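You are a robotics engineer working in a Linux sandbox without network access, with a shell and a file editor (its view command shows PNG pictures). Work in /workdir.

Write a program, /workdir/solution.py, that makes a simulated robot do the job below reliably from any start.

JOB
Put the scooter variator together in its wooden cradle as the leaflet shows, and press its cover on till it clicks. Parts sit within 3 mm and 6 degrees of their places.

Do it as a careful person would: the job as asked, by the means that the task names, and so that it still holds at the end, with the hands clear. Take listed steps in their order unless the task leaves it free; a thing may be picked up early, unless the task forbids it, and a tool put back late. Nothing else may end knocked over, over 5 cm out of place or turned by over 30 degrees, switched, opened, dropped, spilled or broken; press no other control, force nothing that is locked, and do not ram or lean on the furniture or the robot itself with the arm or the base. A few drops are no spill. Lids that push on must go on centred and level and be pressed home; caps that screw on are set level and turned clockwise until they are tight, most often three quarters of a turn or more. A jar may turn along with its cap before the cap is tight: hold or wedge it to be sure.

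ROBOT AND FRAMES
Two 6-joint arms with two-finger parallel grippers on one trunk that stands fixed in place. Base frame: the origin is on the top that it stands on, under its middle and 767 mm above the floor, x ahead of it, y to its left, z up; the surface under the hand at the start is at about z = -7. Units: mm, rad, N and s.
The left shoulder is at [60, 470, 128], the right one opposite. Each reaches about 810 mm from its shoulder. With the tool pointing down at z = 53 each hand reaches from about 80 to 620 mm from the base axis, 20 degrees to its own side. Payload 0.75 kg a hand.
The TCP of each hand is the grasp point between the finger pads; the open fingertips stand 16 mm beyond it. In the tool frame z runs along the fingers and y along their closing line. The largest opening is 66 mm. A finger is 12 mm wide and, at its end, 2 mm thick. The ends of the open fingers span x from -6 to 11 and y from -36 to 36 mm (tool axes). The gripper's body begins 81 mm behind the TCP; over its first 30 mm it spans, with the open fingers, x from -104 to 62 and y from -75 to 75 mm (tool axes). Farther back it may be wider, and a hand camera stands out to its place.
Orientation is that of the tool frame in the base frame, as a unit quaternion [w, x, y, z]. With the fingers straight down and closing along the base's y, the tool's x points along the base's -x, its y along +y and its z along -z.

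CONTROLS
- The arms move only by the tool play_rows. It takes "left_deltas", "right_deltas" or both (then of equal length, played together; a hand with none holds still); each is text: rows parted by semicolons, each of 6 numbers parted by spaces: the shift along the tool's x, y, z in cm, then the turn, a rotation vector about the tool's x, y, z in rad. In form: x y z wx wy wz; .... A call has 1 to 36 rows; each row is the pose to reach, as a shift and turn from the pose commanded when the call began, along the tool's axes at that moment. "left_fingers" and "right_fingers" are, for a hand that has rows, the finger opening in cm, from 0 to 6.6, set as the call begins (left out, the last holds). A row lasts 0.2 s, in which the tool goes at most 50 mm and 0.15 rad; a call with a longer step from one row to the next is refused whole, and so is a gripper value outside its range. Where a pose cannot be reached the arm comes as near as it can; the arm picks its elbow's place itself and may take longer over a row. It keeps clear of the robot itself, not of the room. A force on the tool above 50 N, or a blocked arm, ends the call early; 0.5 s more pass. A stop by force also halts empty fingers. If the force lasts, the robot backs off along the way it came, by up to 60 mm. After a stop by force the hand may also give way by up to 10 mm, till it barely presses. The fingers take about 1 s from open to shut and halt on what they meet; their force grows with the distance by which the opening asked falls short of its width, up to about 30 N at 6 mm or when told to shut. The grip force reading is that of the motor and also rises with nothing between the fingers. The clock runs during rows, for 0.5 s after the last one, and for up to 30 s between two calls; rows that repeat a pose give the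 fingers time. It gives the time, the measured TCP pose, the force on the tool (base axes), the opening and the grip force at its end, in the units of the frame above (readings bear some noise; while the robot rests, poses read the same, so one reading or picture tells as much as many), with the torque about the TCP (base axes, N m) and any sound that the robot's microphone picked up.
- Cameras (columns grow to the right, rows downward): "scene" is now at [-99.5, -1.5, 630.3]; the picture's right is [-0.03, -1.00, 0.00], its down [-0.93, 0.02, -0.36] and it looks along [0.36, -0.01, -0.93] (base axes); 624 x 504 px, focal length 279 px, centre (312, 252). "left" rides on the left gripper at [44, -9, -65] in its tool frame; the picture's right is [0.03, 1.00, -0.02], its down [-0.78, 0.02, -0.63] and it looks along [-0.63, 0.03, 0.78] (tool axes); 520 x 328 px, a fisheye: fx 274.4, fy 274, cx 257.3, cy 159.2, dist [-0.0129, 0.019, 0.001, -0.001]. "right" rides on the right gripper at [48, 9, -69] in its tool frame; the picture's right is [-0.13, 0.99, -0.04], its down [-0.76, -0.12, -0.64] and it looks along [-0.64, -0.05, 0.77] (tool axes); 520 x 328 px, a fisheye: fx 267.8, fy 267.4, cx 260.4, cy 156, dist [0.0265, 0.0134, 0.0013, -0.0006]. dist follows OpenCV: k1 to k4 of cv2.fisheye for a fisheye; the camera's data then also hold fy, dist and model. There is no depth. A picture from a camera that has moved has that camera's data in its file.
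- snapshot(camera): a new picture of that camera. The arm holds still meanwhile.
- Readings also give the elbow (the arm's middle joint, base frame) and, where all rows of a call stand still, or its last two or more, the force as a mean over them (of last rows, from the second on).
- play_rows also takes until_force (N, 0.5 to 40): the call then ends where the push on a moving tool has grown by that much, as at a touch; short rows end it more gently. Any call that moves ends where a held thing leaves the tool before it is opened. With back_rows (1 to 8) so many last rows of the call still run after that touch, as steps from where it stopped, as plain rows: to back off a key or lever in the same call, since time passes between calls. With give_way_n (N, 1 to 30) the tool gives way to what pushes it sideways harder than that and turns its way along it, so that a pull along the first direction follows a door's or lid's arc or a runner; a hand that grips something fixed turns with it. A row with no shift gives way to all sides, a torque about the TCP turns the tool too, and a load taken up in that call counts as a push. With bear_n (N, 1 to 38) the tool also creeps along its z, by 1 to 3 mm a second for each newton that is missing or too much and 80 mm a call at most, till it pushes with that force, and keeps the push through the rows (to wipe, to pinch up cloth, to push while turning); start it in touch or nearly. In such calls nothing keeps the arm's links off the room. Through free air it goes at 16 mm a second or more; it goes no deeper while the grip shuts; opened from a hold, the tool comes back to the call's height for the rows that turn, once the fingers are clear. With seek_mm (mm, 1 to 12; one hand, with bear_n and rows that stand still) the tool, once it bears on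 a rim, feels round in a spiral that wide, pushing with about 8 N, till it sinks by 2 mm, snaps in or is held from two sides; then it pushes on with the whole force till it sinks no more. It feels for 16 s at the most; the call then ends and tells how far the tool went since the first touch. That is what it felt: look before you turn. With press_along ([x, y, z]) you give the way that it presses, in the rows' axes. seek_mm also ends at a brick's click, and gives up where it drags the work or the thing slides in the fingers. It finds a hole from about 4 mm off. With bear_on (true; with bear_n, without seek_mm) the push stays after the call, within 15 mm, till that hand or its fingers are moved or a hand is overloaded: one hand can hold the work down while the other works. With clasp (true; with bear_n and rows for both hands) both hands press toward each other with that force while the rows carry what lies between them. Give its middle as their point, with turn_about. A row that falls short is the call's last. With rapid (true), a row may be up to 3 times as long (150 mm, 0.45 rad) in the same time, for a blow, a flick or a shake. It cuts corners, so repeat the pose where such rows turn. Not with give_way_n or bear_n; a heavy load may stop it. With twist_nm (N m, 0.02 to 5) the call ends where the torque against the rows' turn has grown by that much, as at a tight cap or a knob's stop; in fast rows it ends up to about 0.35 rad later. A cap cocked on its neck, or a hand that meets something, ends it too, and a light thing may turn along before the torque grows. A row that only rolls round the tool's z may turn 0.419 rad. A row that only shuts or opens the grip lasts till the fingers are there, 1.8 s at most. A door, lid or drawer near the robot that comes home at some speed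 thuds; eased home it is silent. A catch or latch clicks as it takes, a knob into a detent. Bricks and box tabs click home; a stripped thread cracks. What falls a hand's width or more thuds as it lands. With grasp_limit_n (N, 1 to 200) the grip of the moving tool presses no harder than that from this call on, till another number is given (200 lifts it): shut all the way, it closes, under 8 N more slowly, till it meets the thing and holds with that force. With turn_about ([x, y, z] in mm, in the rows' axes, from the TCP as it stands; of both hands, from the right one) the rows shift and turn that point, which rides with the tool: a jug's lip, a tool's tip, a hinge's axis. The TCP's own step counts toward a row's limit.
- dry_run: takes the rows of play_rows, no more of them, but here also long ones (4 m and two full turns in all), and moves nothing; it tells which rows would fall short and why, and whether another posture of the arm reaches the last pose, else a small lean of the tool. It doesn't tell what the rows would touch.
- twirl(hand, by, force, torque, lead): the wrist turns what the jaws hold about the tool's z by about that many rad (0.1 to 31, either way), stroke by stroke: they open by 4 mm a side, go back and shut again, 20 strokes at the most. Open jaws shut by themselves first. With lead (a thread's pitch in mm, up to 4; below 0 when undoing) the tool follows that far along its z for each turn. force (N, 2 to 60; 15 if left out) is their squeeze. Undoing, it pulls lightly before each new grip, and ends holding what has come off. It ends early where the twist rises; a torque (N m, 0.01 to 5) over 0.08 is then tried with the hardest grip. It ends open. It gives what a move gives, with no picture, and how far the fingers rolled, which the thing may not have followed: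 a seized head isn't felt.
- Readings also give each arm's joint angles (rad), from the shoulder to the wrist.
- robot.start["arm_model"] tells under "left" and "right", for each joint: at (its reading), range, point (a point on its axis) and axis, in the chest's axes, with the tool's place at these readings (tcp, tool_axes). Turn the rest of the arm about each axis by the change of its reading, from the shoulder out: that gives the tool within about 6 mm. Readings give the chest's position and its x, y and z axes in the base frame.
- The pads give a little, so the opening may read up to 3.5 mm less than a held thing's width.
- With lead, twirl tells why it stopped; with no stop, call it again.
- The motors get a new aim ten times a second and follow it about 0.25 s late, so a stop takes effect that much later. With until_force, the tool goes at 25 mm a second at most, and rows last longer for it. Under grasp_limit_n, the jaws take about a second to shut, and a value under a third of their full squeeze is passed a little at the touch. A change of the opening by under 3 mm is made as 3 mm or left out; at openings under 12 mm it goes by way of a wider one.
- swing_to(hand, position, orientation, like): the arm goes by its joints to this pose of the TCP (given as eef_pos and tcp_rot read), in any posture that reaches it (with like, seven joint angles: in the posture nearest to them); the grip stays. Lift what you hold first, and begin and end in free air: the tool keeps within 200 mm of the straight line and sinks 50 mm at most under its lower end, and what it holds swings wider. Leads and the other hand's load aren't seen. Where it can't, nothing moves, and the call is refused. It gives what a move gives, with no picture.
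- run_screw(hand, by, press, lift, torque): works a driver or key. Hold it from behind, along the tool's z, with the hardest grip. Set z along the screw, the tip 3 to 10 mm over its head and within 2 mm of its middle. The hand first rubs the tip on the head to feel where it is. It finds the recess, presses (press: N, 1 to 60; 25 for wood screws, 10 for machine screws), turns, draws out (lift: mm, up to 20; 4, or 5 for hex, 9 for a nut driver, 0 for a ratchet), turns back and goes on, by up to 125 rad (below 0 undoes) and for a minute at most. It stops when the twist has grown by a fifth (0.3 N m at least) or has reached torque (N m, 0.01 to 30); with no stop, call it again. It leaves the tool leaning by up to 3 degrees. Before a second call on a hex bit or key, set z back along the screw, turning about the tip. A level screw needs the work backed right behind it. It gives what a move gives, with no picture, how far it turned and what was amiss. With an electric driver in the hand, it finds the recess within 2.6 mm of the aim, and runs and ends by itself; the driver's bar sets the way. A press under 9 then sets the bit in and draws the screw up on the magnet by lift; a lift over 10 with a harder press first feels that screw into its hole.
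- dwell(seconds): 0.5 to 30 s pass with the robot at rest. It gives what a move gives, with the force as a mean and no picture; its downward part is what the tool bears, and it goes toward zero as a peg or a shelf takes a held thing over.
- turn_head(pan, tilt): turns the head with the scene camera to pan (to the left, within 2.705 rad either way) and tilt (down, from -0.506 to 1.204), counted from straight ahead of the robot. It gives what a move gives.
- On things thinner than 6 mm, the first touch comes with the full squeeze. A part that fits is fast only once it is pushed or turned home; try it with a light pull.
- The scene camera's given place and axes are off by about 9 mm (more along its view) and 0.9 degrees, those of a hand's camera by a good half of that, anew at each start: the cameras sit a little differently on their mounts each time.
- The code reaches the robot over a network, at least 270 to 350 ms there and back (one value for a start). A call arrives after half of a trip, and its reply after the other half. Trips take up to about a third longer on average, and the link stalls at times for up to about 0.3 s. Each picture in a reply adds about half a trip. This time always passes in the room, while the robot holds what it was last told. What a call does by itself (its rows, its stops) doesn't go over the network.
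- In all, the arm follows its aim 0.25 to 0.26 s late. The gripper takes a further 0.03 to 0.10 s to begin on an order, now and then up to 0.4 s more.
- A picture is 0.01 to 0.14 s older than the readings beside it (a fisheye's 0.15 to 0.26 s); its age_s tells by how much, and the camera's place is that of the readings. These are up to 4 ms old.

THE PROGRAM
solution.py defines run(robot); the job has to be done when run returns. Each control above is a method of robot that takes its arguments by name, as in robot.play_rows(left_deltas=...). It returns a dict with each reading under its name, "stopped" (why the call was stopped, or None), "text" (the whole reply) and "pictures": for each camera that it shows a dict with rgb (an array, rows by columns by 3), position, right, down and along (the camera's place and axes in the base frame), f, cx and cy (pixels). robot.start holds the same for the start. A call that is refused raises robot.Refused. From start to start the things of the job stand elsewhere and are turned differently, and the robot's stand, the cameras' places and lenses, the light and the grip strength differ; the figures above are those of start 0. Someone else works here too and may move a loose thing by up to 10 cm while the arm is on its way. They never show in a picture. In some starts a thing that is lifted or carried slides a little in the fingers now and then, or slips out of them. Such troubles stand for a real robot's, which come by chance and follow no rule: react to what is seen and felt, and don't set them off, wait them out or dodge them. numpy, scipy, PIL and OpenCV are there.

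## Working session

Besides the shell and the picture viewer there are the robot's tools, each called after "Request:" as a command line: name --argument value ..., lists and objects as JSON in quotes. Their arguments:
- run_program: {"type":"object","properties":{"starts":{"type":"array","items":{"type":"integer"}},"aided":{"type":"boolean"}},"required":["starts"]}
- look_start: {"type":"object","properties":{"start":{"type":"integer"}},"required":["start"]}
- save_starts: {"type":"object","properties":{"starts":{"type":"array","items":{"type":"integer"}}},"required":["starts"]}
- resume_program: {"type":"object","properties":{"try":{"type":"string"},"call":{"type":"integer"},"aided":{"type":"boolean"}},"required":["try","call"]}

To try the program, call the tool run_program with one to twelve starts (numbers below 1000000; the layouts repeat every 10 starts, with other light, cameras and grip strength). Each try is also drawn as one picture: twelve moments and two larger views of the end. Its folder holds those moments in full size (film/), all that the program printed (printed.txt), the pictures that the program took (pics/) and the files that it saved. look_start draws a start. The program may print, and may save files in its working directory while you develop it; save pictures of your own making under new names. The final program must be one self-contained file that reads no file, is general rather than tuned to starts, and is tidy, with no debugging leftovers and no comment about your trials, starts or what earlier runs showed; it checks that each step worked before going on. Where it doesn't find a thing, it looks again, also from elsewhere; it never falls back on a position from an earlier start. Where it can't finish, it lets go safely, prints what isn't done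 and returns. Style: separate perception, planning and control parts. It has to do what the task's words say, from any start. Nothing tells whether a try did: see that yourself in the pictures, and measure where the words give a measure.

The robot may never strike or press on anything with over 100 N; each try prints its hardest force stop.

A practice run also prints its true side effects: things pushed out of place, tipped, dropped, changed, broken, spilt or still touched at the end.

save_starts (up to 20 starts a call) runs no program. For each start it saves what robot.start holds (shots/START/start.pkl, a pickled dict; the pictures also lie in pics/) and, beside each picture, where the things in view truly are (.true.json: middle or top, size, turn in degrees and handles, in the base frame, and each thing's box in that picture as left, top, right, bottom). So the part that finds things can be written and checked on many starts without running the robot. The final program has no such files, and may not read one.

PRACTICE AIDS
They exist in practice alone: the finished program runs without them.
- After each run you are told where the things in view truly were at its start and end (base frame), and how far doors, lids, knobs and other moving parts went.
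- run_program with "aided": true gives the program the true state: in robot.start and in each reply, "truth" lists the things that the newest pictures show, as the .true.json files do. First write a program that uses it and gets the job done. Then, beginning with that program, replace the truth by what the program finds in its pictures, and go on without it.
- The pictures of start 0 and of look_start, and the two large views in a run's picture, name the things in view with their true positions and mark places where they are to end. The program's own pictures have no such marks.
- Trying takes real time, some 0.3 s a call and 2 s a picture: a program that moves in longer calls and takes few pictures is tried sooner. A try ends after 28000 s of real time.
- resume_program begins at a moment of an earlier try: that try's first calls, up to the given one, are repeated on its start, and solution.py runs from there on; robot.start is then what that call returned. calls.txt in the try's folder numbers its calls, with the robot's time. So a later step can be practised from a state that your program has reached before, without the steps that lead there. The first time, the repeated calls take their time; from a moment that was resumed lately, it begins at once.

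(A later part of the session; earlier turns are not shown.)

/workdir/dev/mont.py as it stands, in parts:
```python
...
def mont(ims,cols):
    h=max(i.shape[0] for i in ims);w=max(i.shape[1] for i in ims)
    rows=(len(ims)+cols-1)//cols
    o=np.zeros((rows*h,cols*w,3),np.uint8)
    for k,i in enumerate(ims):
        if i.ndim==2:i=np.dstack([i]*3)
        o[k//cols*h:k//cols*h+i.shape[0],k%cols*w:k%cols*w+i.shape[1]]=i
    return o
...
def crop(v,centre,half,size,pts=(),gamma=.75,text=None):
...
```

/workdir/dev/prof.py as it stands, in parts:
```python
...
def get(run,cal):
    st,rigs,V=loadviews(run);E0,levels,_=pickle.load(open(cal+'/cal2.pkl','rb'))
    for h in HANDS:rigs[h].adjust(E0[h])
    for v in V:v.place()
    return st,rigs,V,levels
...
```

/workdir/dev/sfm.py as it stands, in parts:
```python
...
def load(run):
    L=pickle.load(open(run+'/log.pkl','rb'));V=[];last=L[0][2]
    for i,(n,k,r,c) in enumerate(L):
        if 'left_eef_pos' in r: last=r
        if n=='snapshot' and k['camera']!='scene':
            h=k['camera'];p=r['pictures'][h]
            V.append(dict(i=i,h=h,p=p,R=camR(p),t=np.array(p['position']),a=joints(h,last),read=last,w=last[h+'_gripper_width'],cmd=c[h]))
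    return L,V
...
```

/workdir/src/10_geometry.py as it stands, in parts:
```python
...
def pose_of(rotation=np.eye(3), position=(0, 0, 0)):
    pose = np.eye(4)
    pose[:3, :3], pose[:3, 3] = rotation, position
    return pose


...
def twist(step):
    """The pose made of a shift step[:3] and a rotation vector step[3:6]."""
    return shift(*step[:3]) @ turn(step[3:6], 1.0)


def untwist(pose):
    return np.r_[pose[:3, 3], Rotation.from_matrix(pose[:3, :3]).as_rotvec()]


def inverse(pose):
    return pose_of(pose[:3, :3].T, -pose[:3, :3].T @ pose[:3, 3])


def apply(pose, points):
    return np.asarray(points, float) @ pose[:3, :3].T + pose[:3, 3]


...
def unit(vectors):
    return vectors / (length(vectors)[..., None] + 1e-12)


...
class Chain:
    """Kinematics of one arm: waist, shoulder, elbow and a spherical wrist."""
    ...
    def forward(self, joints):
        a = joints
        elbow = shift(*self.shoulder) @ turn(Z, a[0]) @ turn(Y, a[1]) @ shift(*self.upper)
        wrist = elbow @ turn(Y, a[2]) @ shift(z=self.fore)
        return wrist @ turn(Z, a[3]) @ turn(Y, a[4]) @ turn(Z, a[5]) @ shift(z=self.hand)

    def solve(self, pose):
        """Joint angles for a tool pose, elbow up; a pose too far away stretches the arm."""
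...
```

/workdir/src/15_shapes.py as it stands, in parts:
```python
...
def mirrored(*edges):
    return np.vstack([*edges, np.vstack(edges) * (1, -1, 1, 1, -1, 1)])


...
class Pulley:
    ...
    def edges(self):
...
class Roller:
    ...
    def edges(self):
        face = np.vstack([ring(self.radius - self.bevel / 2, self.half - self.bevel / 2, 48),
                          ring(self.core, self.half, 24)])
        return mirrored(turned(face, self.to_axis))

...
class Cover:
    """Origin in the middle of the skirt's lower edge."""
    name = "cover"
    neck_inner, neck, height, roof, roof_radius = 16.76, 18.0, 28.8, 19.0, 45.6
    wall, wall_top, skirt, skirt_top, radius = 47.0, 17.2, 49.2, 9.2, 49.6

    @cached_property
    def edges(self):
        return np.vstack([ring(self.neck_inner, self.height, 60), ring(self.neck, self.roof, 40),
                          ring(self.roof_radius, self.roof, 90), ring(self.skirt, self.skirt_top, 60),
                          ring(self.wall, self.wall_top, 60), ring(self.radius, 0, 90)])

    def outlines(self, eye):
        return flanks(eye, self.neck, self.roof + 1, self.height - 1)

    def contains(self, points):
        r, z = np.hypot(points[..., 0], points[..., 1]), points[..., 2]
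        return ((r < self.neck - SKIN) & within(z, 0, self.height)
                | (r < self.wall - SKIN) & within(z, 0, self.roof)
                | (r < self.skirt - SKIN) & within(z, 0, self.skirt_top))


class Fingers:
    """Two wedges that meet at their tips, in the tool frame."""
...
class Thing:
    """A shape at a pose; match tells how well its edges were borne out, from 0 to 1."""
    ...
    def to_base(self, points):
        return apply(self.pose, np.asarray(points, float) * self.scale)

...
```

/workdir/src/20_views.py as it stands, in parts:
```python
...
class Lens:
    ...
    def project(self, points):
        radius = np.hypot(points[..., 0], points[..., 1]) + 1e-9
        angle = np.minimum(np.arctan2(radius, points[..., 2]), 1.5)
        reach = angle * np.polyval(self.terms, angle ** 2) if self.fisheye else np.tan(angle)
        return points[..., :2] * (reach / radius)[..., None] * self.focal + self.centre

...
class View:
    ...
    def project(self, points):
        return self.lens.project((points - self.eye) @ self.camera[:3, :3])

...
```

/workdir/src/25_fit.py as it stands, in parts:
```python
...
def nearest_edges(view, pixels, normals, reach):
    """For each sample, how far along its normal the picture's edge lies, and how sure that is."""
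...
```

View /workdir/view/m0.png

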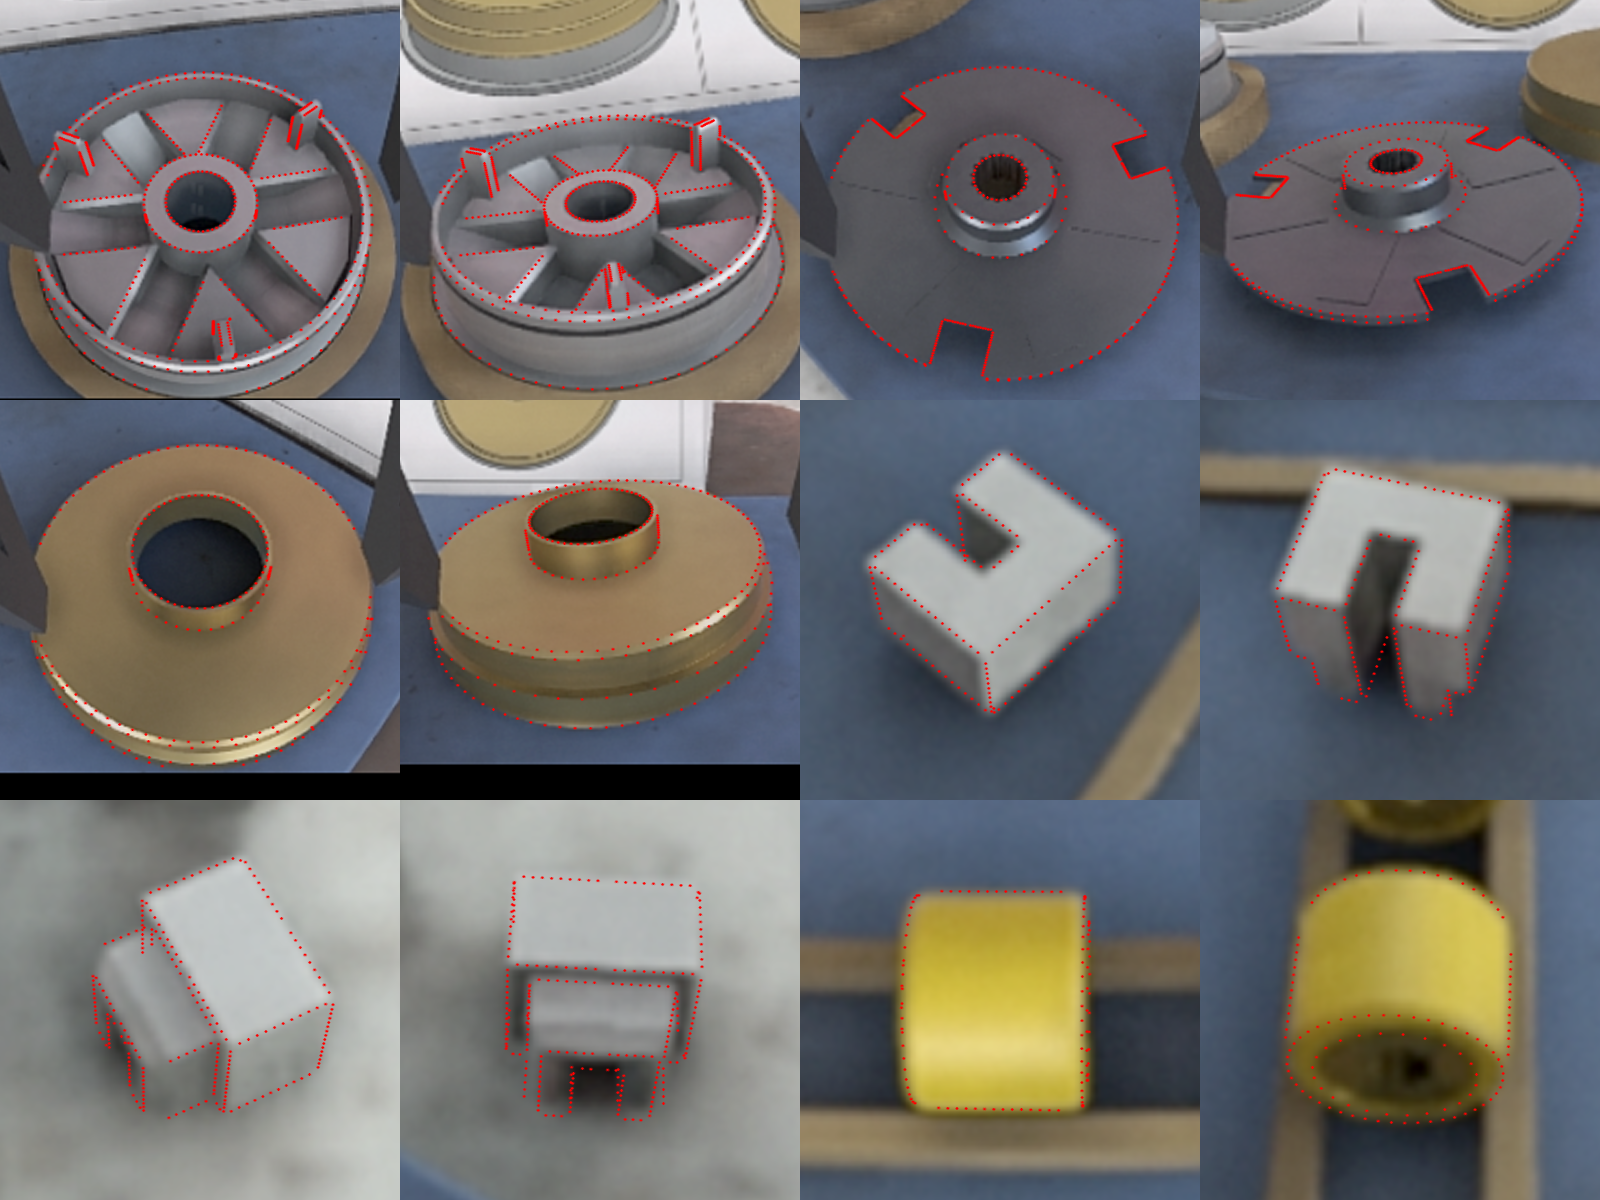

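```bash
cd /workdir && export OMP_NUM_THREADS=1 OPENBLAS_NUM_THREADS=1 && python3 - <<'E'
p='src/15_shapes.py';s=open(p).read()
s=s.replace("= 16.76, 18.0, 28.8, 19.0, 45.6","= 16.75, 18.0, 28.7, 19.25, 45.56").replace("= 47.0, 17.2, 49.2, 9.2, 49.6","= 46.7, 18.0, 49.2, 8.9, 49.5")
open(p,'w').write(s)
E
cat > dev/t.py <<'E'
import sys;sys.path.insert(0,'dev')
from prof import *
ims=[]
for s in (0,3,4):
    run=f'runs/005_start{s}';st,rigs,V,lv=get(run,run)
    for h in HANDS:
        W=[v for v in V if v.rig.hand==h];print(h,[round(v.opening,1) for v in W[-8:]],rigs[h].errors*np.r_[[1e3]*6,1,1,1,[1e3]*3])
        O=[v for v in W if v.opening>65];v=O[0];v.rgb=np.mean([w.rgb for w in O[::4]],0).astype(np.uint8)
        for v in (v,W[-4]):
            t=Thing(Fingers(v.opening),v.tool);px=v.project(t.to_base(t.shape.edges[:,:3]))
            im=(255*(v.rgb[...,::-1]/255.)**.7).astype(np.uint8).copy()
            for p in px: cv2.circle(im,(int(p[0]*16),int(p[1]*16)),8,(0,0,255),-1,cv2.LINE_AA,4)
            ims.append(im)
cv2.imwrite('view/m0.png',mont(ims,4))
E
python3 dev/t.py
```

```text
left [65.9, 65.9, 50.0, 35.0, 23.9, 14.0, 0.0, 65.9] [  1.49   0.61   1.83   2.28  14.69  13.55  -0.51   0.36  -1.83 -10.94   1.72   2.42]
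right [65.9, 65.9, 50.0, 35.0, 23.9, 14.0, 0.0, 65.9] [ 1.63  4.47  2.6   3.48 -1.75 13.19 -0.81 -0.27  2.21 -6.86  3.55  3.86]
left [66.0, 66.0, 50.0, 35.0, 24.0, 13.9, 0.0, 65.6] [  9.28   9.49   3.93 -35.6  -27.87  35.76   3.46  -2.44  -8.58   9.34   5.4    6.85]
right [66.0, 66.0, 50.0, 35.0, 24.0, 13.9, 0.0, 66.0] [  1.11   7.57   4.91 -13.72 -14.92  -7.44   2.3    4.72  -7.06  -2.59  -0.41  -2.11]
left [65.9, 65.9, 50.0, 35.0, 23.9, 14.1, 0.0, 65.9] [-0.65  1.58  3.33 26.1  19.96 11.75 -8.51  0.5  -0.88  4.14  3.9   4.13]
right [65.9, 65.9, 50.0, 35.0, 23.9, 14.1, 0.0, 65.9] [ 17.38  -8.1    6.21 -26.78 -18.08 -22.3   -5.05   3.06  -3.    -7.42  -6.1   -6.15]
```

View /workdir/view/m0.png

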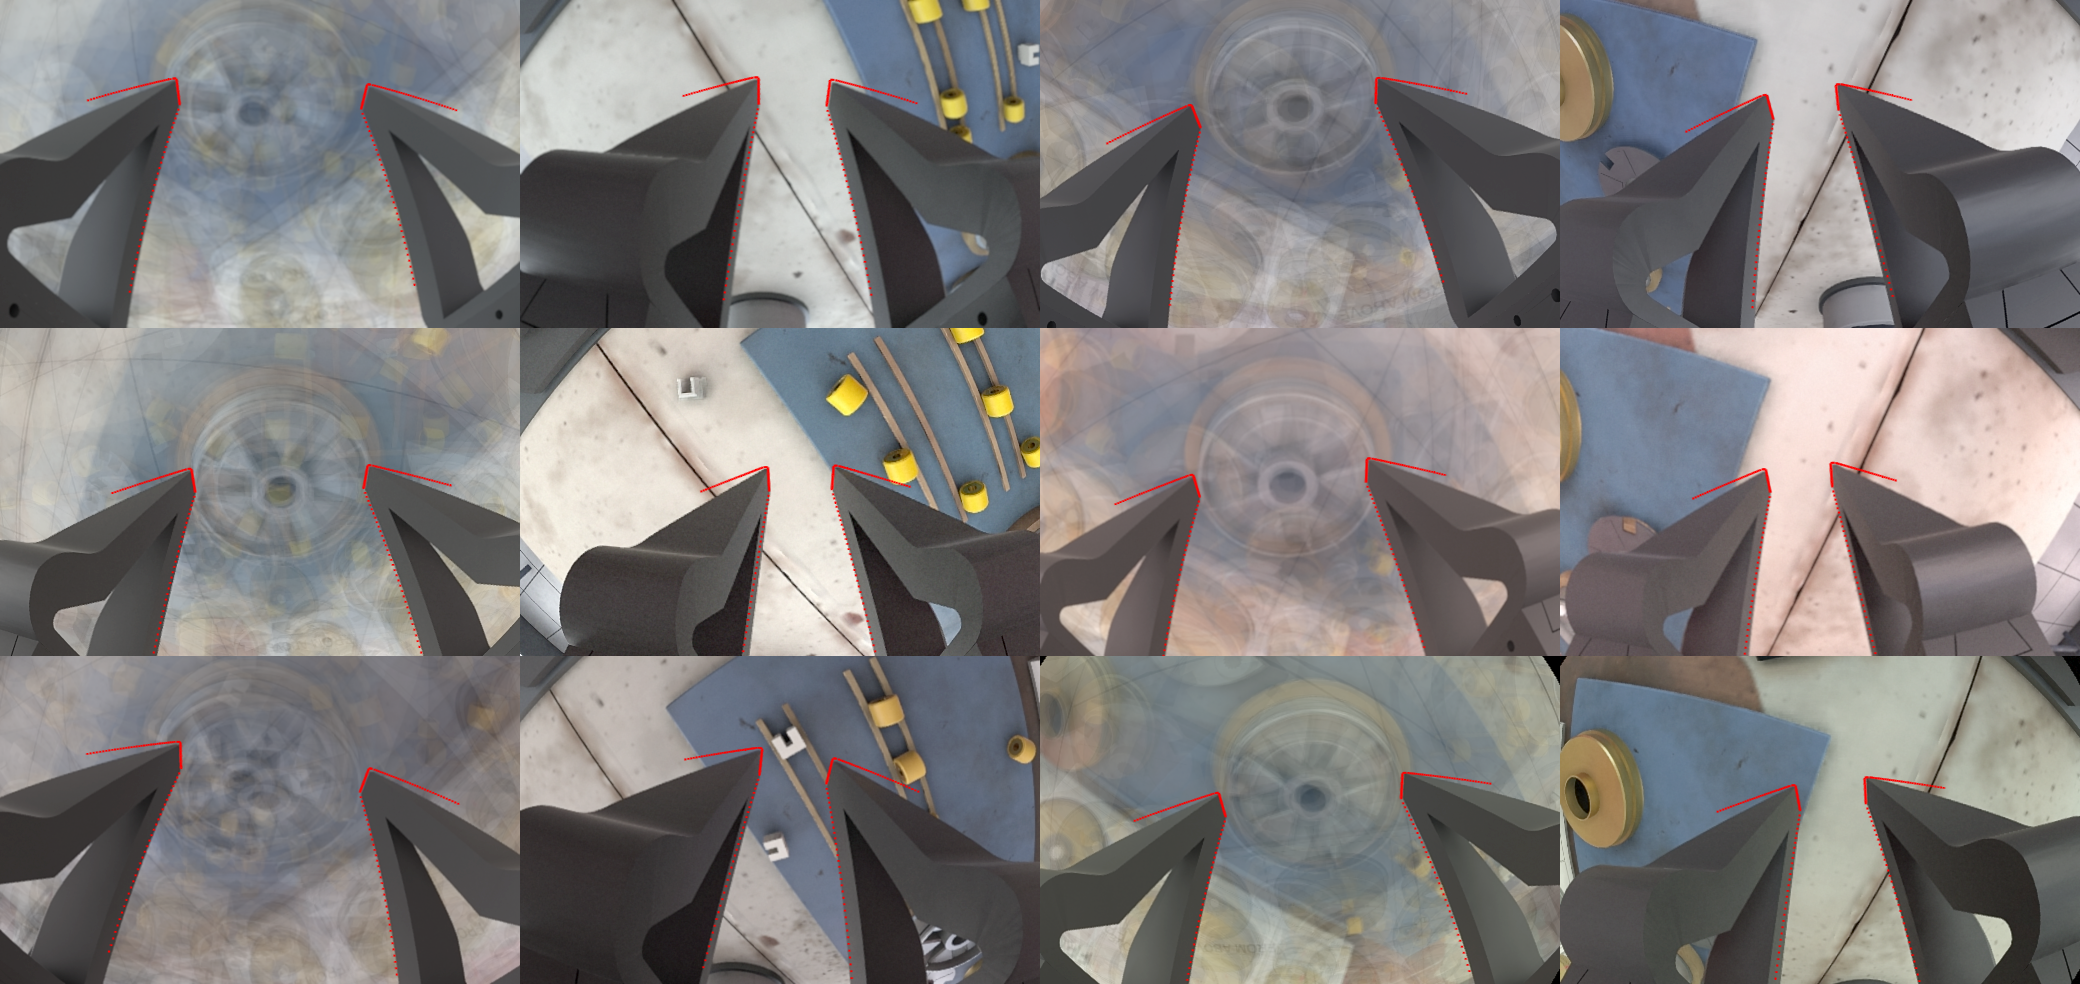

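```bash
cd /workdir && export OMP_NUM_THREADS=1 OPENBLAS_NUM_THREADS=1 && cat > dev/fing.py <<'E'
import sys;sys.path.insert(0,'dev')
from prof import *
C=[]
for s in (0,3,4):
    run=f'runs/005_start{s}';st,rigs,V,lv=get(run,run)
    for h in HANDS:
        W=[v for v in V if v.rig.hand==h]
        O=[v for v in W if v.opening>65];v=O[0];v.rgb=np.mean([w.rgb for w in O[2::3]],0).astype(np.uint8);v.opening=np.median([w.opening for w in O])
        C.append([v,W[-6],W[-5],W[-4],W[-3]])
names='back front tip gap inner_slope back_slope end cx cy'.split()
p0=np.array([-2,8.5,16.5,0,.135,.41,1.5,.1,.55])
def model(p,op):
    back,front,tip,gap,isl,bsl,end,cx,cy=p;w=op/2+gap
    d=np.linspace(2,50,30)[:,None];A=np.array([back,w,tip])+d*[-bsl,isl,-1];tA=np.tile([-bsl,isl,-1],(30,1))
    d=np.linspace(.15,.85,10)[:,None];B=np.array([back,w,tip])+d*[front-back,0,0];tB=np.tile([1,0,0],(10,1))
    d=np.linspace(2,24,24)[:,None];D=np.array([front,w+end,tip])+d*[cx,cy,-1];tD=np.tile([cx,cy,-1],(24,1))
    return mirrored(np.c_[np.vstack([A,B,D]),np.vstack([tA,tB,tD])])
SD=np.array([.3,.3,.4,.002,.002,.012])
def proj(x,k,v):
    e=model(x[:9],v.opening);T=v.tool@twist(x[9+6*k:15+6*k]*SD);P=apply(T,e[:,:3]);u=v.project(P);t=unit(v.project(P+.1*e[:,3:]@T[:3,:3].T)-u);return u,t[:,::-1]*[1,-1]
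x=np.r_[p0,np.zeros(36)]
for reach in (10,6,4,3,2,1.5,1.5):
    obs=[]
    for k,W in enumerate(C):
        for v in W:
            u,n=proj(x,k,v);m,s=nearest_edges(v,u,n,reach);s=s*(u[:,1]<322);obs.append((k,v,u+n*m[:,None],n,s))
    f=lambda x:np.r_[np.concatenate([((proj(x,k,v)[0]-t)*n).sum(1)*s for k,v,t,n,s in obs]),x[9:]*.7,(x[:9]-p0)*.1]
    x=least_squares(f,x,loss='cauchy',f_scale=reach/3,max_nfev=8).x;r=f(x)[:-45]
    print(reach,np.median(abs(r[r!=0])))
print(dict(zip(names,x[:9].round(3).tolist())));print(x[9:].reshape(6,6)*SD*[1,1,1,1e3,1e3,1e3])
R=r.reshape(6,5,2,64);print(np.median(R[:,:,0]-R[:,:,1],(0,1))/2);print(np.median(R[:,:,0]-R[:,:,1],(0,2))/2);print(np.median(R[:,:,0]+R[:,:,1],(0,1))/2)
ims=[]
for k,W in enumerate(C):
    for v in (W[0],W[3]):
        ims.append(crop(v,apply(v.tool,(3,v.opening/2,16)),16,400,[proj(x,k,v)[0]]))
cv2.imwrite('view/m0.png',mont(ims,4))
E
python3 dev/fing.py
```

```text
10 0.15600440938554339
6 0.12011520088743546
4 0.1117325136567764
3 0.11018879112472477
2 0.10932205434046836
1.5 0.11059196924362756
1.5 0.11002127016336666
{'back': -1.62, 'front': 8.219, 'tip': 15.43, 'gap': -0.027, 'inner_slope': 0.101, 'back_slope': 0.362, 'end': 1.804, 'cx': 0.199, 'cy': 0.442}
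[[-0.01  0.27 -0.48  2.53 -0.21  4.16]
 [ 0.14  0.3   0.87 -1.6   0.32  3.58]
 [-0.02  0.35  0.02  3.38 -0.13 -2.26]
 [-0.08  0.29  0.02 -0.09 -2.07 -5.45]
 [-0.33  0.15 -0.19  2.84  0.39  1.84]
 [ 0.18  0.38  0.4  -0.54  0.38 -9.31]]
[ 0.02  0.05  0.03  0.04  0.05  0.01 -0.   -0.01  0.02 -0.02 -0.   -0.02  0.   -0.05  0.01  0.02  0.02 -0.03 -0.01  0.03  0.01  0.02  0.02 -0.01 -0.02 -0.01  0.04  0.02
  0.03  0.05 -0.06 -0.02 -0.01  0.01  0.03  0.04  0.02  0.09  0.07  0.06 -0.    0.02  0.01 -0.01 -0.02  0.05 -0.    0.   -0.03 -0.03 -0.02  0.02 -0.02  0.01 -0.   -0.
 -0.03 -0.03  0.01  0.03  0.04  0.   -0.01  0.01]
[-0.05  0.02  0.02 -0.02  0.07]
[ 0.03 -0.    0.03 -0.   -0.    0.03  0.01  0.02 -0.    0.04  0.   -0.02  0.03  0.03  0.   -0.01  0.   -0.03 -0.02 -0.02  0.03 -0.01  0.03 -0.02  0.06 -0.01 -0.03  0.03
 -0.04 -0.04  0.    0.02  0.01 -0.   -0.01  0.    0.01  0.02  0.02 -0.03  0.02  0.01  0.03 -0.01 -0.02 -0.01  0.04 -0.02 -0.   -0.    0.02  0.04  0.   -0.    0.   -0.01
 -0.01  0.    0.   -0.04 -0.    0.   -0.04 -0.03]
```

View /workdir/view/m0.png

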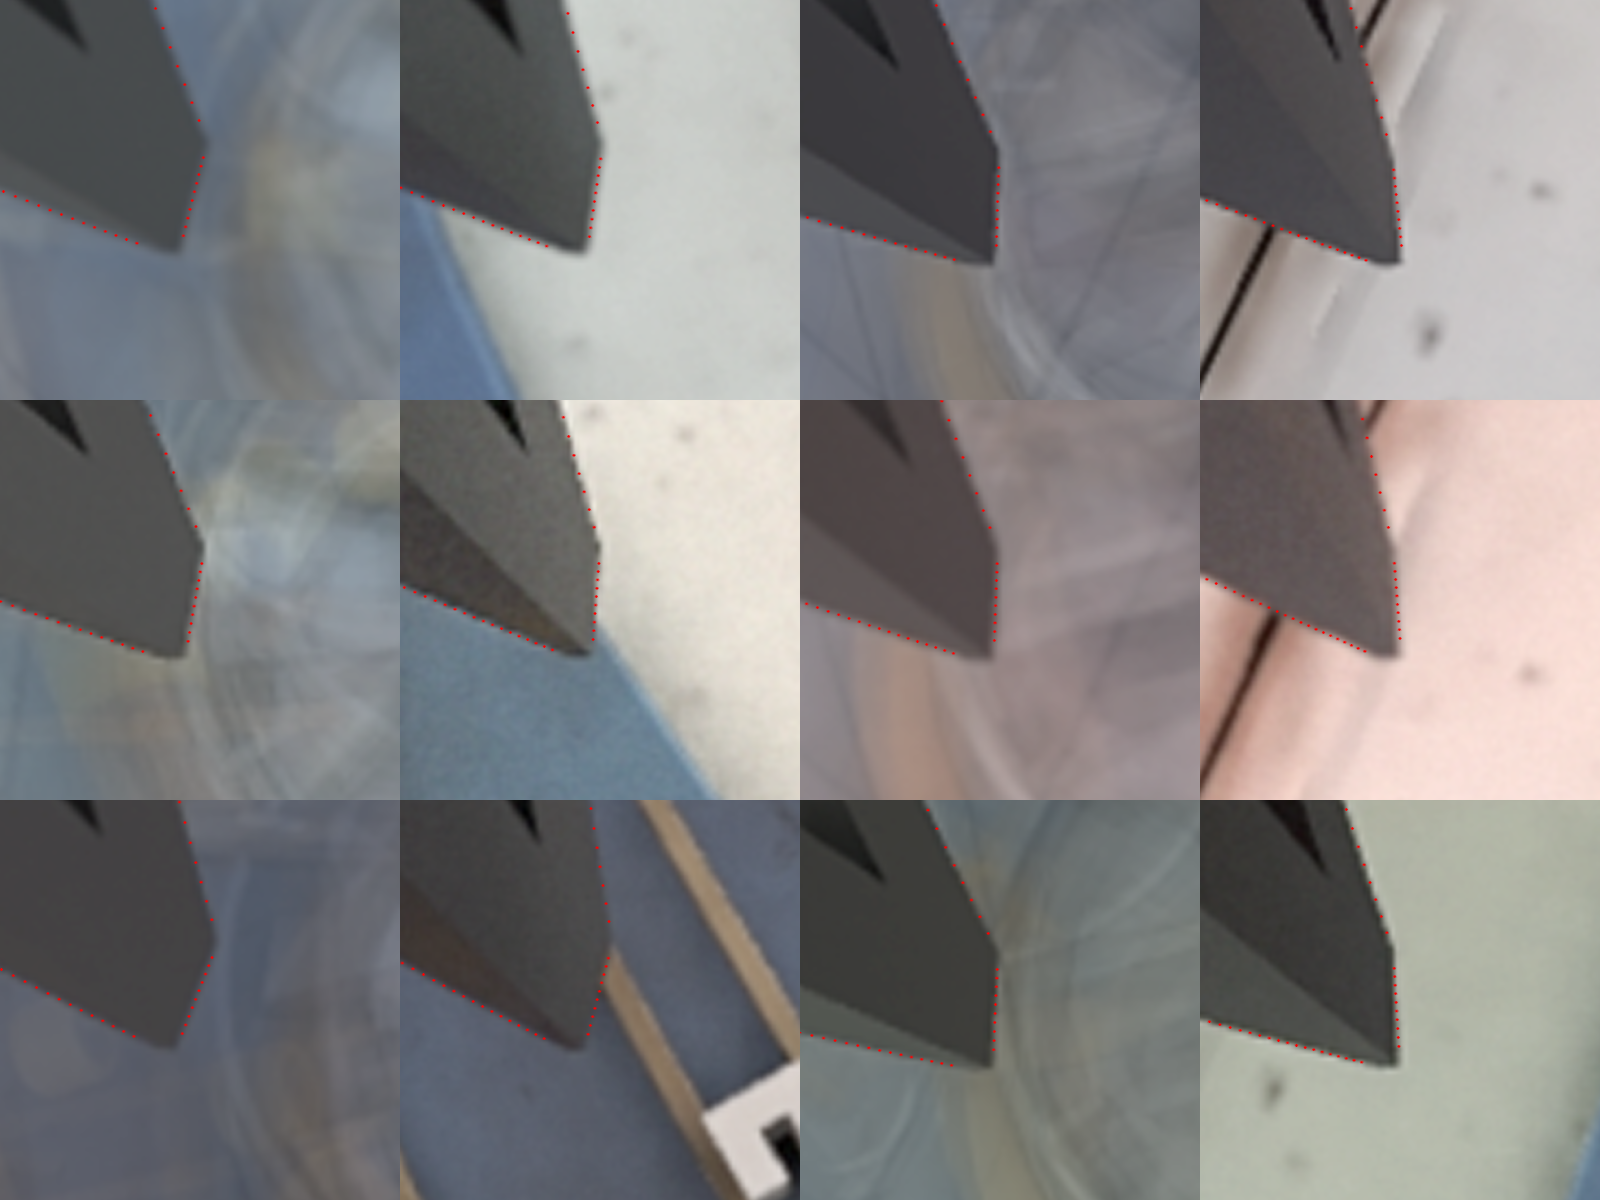

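```bash
cd /workdir && export OMP_NUM_THREADS=1 OPENBLAS_NUM_THREADS=1 && ls shots/0 shots/0/pics && python3 - <<'E'
import pickle,json,glob,numpy as np
np.set_printoptions(precision=1,suppress=True,linewidth=170)
for s in (0,3,4):
    E,lv,P=pickle.load(open(f'runs/005_start{s}/cal2.pkl','rb'));P=P[abs(P[:,2]-lv[0])<9]
    print(s,lv,[(x,round(float(np.median(P[abs(P[:,0]-x)<20,2])),1)) for x in range(0,220,40) if (abs(P[:,0]-x)<20).sum()>3])
for s in range(20):
    T={}
    for f in glob.glob(f'shots/{s}/pics/*.true.json'):
        d=json.load(open(f));d=d if isinstance(d,list) else d.get('things',d)
        for t in d:T[(t['name'],tuple(t.get('centre',t.get('top',()))))]=t
    print(s,' '.join('%s%s/%s/%s'%(n.split()[-1][:3],list(c),t.get('yaw'),t.get('tilt','')) for (n,c),t in sorted(T.items()) if 'slide' in n or 'pulley' in n or (s<10 and n.split()[-1] in('leaflet','board','plate','cover'))).replace(', ',','), [t['size'] for (n,c),t in T.items() if 'leaf' in n and s<4])
E
```

```text
shots/0:
pics
start.pkl

shots/0/pics:
000_left.json
000_left.png
000_left.true.json
000_right.json
000_right.png
000_right.true.json
000_scene.json
000_scene.png
000_scene.true.json
0 [-7.6  6.4] [(40, -7.1), (80, -7.5), (120, -7.5), (160, -7.7), (200, -7.5)]
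3 [-3.7 19.1] [(0, -2.3), (40, -2.7), (80, -3.0), (120, -3.5), (160, -3.8), (200, -3.9)]
4 [-7.8 15.6] [(0, -8.7), (40, -8.4), (80, -7.8), (120, -7.8), (160, -8.8), (200, -8.6)]
0 boa[302.0,24.0,5.0]/-91.0/0 pla[251.0,-104.0,20.0]/58.0/0 pie[172.0,89.0,-1.0]/28.0/90 pie[175.0,60.0,0.0]/-87.0/90 pie[329.0,175.0,11.0]/-12.0/0 cov[334.0,-180.0,19.0]/-83.0/0 lea[523.0,10.0,131.0]/-91.0/0 pul[302.0,24.0,25.0]/-91.0/0 [[436.0, 200.0, 276.0]]
1 boa[270.0,32.0,11.0]/-83.0/0 pla[693.0,-292.0,18.0]/-84.0/0 pla[238.0,-76.0,25.0]/-49.0/0 pie[152.0,-30.0,5.0]/52.0/90 pie[158.0,144.0,17.0]/-56.0/0 pie[272.0,186.0,17.0]/29.0/0 cov[332.0,-135.0,24.0]/160.0/0 lea[490.0,48.0,136.0]/-83.0/0 pul[270.0,32.0,31.0]/-83.0/0 [[434.0, 199.0, 274.0]]
2 boa[253.0,22.0,3.0]/-84.0/0 pla[224.0,-84.0,17.0]/-139.0/0 pie[115.0,174.0,-2.0]/29.0/0 pie[147.0,229.0,9.0]/-51.0/0 pie[177.0,177.0,9.0]/-178.0/0 cov[300.0,-172.0,16.0]/74.0/0 lea[473.0,36.0,128.0]/-84.0/0 pul[253.0,21.0,23.0]/-84.0/0 [[436.0, 200.0, 275.0]]
3 boa[287.0,28.0,11.0]/-86.0/0 pla[242.0,-90.0,26.0]/9.0/0 pie[116.0,294.0,5.0]/59.0/180 pie[194.0,316.0,5.0]/-167.0/0 pie[400.0,335.0,4.0]/-82.0/90 cov[365.0,-163.0,25.0]/93.0/0 lea[507.0,33.0,132.0]/-86.0/0 pul[287.0,28.0,32.0]/-86.0/0 [[426.0, 195.0, 269.0]]
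4 boa[245.0,34.0,4.0]/-84.0/0 pla[208.0,-80.0,19.0]/60.0/0 pie[75.0,215.0,-1.0]/83.0/90 pie[130.0,182.0,11.0]/174.0/0 pie[164.0,241.0,11.0]/97.0/0 cov[325.0,-142.0,18.0]/-65.0/0 lea[477.0,38.0,122.0]/-84.0/0 pul[245.0,34.0,25.0]/-84.0/0 []
5 boa[292.0,52.0,6.0]/-89.0/0 pla[249.0,-98.0,21.0]/78.0/0 pie[287.0,258.0,12.0]/-100.0/0 pie[289.0,218.0,12.0]/109.0/0 pie[378.0,256.0,12.0]/131.0/0 cov[355.0,-159.0,20.0]/-80.0/0 lea[527.0,49.0,116.0]/-87.0/0 pul[292.0,52.0,27.0]/-89.0/0 []
6 pla[669.0,-198.0,14.0]/-77.0/0 pla[263.0,-31.0,23.0]/-21.0/0 pie[211.0,304.0,14.0]/174.0/0 pie[277.0,213.0,14.0]/174.0/0 pie[370.0,8.0,14.0]/-23.0/0 cov[365.0,-69.0,22.0]/85.0/0 []
7 boa[281.0,19.0,6.0]/-83.0/0 pla[252.0,-115.0,20.0]/-98.0/0 pie[197.0,223.0,12.0]/-173.0/0 pie[233.0,239.0,12.0]/162.0/0 pie[363.0,322.0,0.0]/-46.0/0 cov[355.0,-181.0,19.0]/-77.0/0 lea[508.0,39.0,125.0]/-82.0/0 pul[281.0,19.0,26.0]/-83.0/0 []
8 boa[260.0,46.0,6.0]/-83.0/0 pla[225.0,-71.0,21.0]/-100.0/0 pie[178.0,271.0,12.0]/179.0/0 pie[256.0,334.0,1.0]/-105.0/0 pie[349.0,41.0,12.0]/105.0/0 cov[342.0,-157.0,20.0]/9.0/0 lea[487.0,53.0,117.0]/-84.0/0 pul[260.0,46.0,27.0]/-83.0/0 []
9 boa[259.0,12.0,6.0]/-83.0/0 pla[673.0,-316.0,11.0]/-54.0/180 pla[235.0,-107.0,21.0]/-65.0/0 pie[117.0,65.0,1.0]/-98.0/0 pie[186.0,128.0,13.0]/-79.0/0 pie[290.0,106.0,13.0]/-36.0/0 cov[323.0,-201.0,20.0]/7.0/0 lea[479.0,62.0,131.0]/-83.0/0 pul[259.0,12.0,27.0]/-83.0/0 []
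10 pie[173.0,85.0,-1.0]/38.0/90 pie[176.0,58.0,0.0]/-87.0/90 pie[329.0,175.0,11.0]/-12.0/0 pul[302.0,24.0,25.0]/-91.0/0 []
11 pie[148.0,-27.0,5.0]/73.0/90 pie[158.0,144.0,17.0]/-56.0/0 pie[272.0,185.0,17.0]/29.0/0 pul[270.0,32.0,31.0]/-83.0/0 []
12 pie[115.0,174.0,-2.0]/29.0/0 pie[147.0,229.0,9.0]/-51.0/0 pie[177.0,177.0,9.0]/-178.0/0 pul[253.0,22.0,23.0]/-84.0/0 []
13 pie[131.0,300.0,4.0]/15.0/90 pie[194.0,316.0,5.0]/-167.0/0 pie[399.0,331.0,4.0]/-83.0/90 pul[287.0,28.0,32.0]/-86.0/0 []
14 pie[68.0,209.0,-2.0]/-7.0/90 pie[130.0,182.0,11.0]/174.0/0 pie[164.0,241.0,11.0]/97.0/0 pul[245.0,34.0,25.0]/-84.0/0 []
15 pie[288.0,258.0,12.0]/-98.0/0 pie[289.0,218.0,12.0]/109.0/0 pie[378.0,256.0,12.0]/131.0/0 pul[292.0,52.0,27.0]/-89.0/0 []
16 pie[211.0,304.0,14.0]/174.0/0 pie[277.0,213.0,14.0]/174.0/0 pie[370.0,8.0,14.0]/-23.0/0 pul[287.0,97.0,29.0]/-85.0/0 []
17 pie[197.0,223.0,12.0]/-173.0/0 pie[233.0,239.0,12.0]/162.0/0 pie[363.0,322.0,0.0]/-46.0/0 pul[281.0,19.0,26.0]/-83.0/0 []
18 pie[178.0,271.0,12.0]/179.0/0 pie[256.0,334.0,1.0]/-105.0/0 pie[349.0,41.0,12.0]/105.0/0 pul[260.0,46.0,27.0]/-83.0/0 []
19 pie[117.0,65.0,1.0]/-98.0/0 pie[186.0,128.0,13.0]/-79.0/0 pie[290.0,106.0,13.0]/-36.0/0 pul[259.0,12.0,27.0]/-83.0/0 []
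```

```bash
cd /workdir && export OMP_NUM_THREADS=1 OPENBLAS_NUM_THREADS=1 && cat > dev/t.py <<'E'
import sys;sys.path.insert(0,'dev')
from cal1 import *
for s in (0,3,4):
  L=pickle.load(open(f'runs/005_start{s}/log.pkl','rb'));st=L[0][2]
  for h in HANDS:
    ch=Chain(st,h);A=[];T=[];S=[];prev=None
    for n,k,r,c in L[1:]:
        if n=='play_rows' and h+'_deltas' in k:
            q=np.array(r[h+'_joint angles'])[ch.used]*ch.signs;qc=ch.solve(pose_of(c[h][1],c[h][0]));P=ch.forward(q)
            J=np.array([np.r_[(ch.forward(q+e)[:3,3]-P[:3,3])/1e3,untwist(ch.forward(q+e)@inverse(P))[3:]]/1e-5 for e in np.eye(6)*1e-5]).T
            A.append(qc-q);T.append(J.T@np.r_[r[h+'_wrist_force'],r[h+'_torque']])
    A=np.array(A);T=np.array(T)
    f=[np.polyfit(A[:,j],T[:,j],1) for j in range(6)]
    print(s,h,'K',np.array([p[0] for p in f]),'off',np.array([p[1]/p[0]*1e3 for p in f]),'res',np.array([np.std(T[:,j]-np.polyval(f[j],A[:,j]))/f[j][0]*-1e3 for j in range(6)]),'|lead|',np.median(abs(A-np.array([-p[1]/p[0] for p in f])),0)*1e3)
print(L[5][2]['text'])
E
python3 dev/t.py
```

```text
0 left K [ -11.18   12.56 -220.38   -8.97   97.74   -1.87] off [ 3.56 33.09 -1.57  5.7   2.71 -0.25] res [ 25.77 -46.82   6.1   14.02 -13.13  13.17] |lead| [ 2.61 25.29  5.52  2.83  3.02  3.53]
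0 right K [ -13.06   28.04 -171.86   -6.92   49.05   -3.31] off [-0.07 13.78 -0.69 -6.35  3.61 -0.48] res [ 20.87 -27.58  11.3   18.66 -33.26   8.26] |lead| [ 2.39 16.39  6.52  3.35  3.73  3.32]
3 left K [   8.51   22.46 -252.71   -7.46   65.64   -1.79] off [-2.84 23.83  2.82  8.82 -1.   -2.13] res [-30.59 -25.02   5.17  19.56 -22.32  16.03] |lead| [ 3.67 13.19  6.12  3.34  2.86  3.15]
3 right K [ -17.03   18.78 -211.5    -4.91   89.9    -0.39] off [ -2.62  13.66   3.   -11.15  -3.3  -15.28] res [ 15.38 -28.93   6.67  25.93 -15.    67.32] |lead| [ 3.81 12.85  5.29  9.15  3.28 18.9 ]
4 left K [   2.49    8.19 -160.04   -9.65   51.89   -1.4 ] off [-30.33  39.75   0.72   5.98   1.43  -3.7 ] res [-104.2   -63.52    9.26   14.6   -23.41   19.85] |lead| [31.27 33.96  6.33  1.06  2.65  5.44]
4 right K [   3.04   13.2  -138.49   -5.21   37.02   -1.96] off [-4.83 20.64  6.17 -3.72 -6.12  1.47] res [-94.34 -42.25  10.79  25.22 -35.22  14.39] |lead| [ 5.44 25.12  6.22  1.34  4.96  2.99]
time_s: 11.3
left_eef_pos: [211.7, 77.5, 144.0]
left_tcp_rot: [0.002, 0.42, 0.907, 0.003]
left_wrist_force: [-2.4, 8.3, -2.4]
left_torque: [-0.22, 0.01, 0.01]
left_gripper_width: 65.9
left_finger_force: 0.1
left_joint angles: [1.204, 0.236, 0.0, 1.545, -0.005, 1.365, 0.339]
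left_elbow: [106.0, 351.0, 405.9]
right_eef_pos: [279.6, -401.1, 196.7]
right_tcp_rot: [-0.003, 0.0, 1.0, 0.006]
right_wrist_force: [5.5, 1.8, 1.4]
right_torque: [-0.06, -0.03, -0.01]
right_gripper_width: 65.9
right_finger_force: 0.0
right_joint angles: [0.293, -0.421, 0.0, 2.091, 0.014, 1.473, 0.29]
right_elbow: [-5.0, -490.0, 425.8]
left joints allow a turn about the tool's z of: [3.316, -2.618]
chest position: [0.2, 0.0, 128.0]
chest axes: [[1.0, 0.0, 0.0], [0.0, 1.0, 0.0], [0.0, 0.0, 1.0]]
head pan, tilt: [0.098, 1.15]
```

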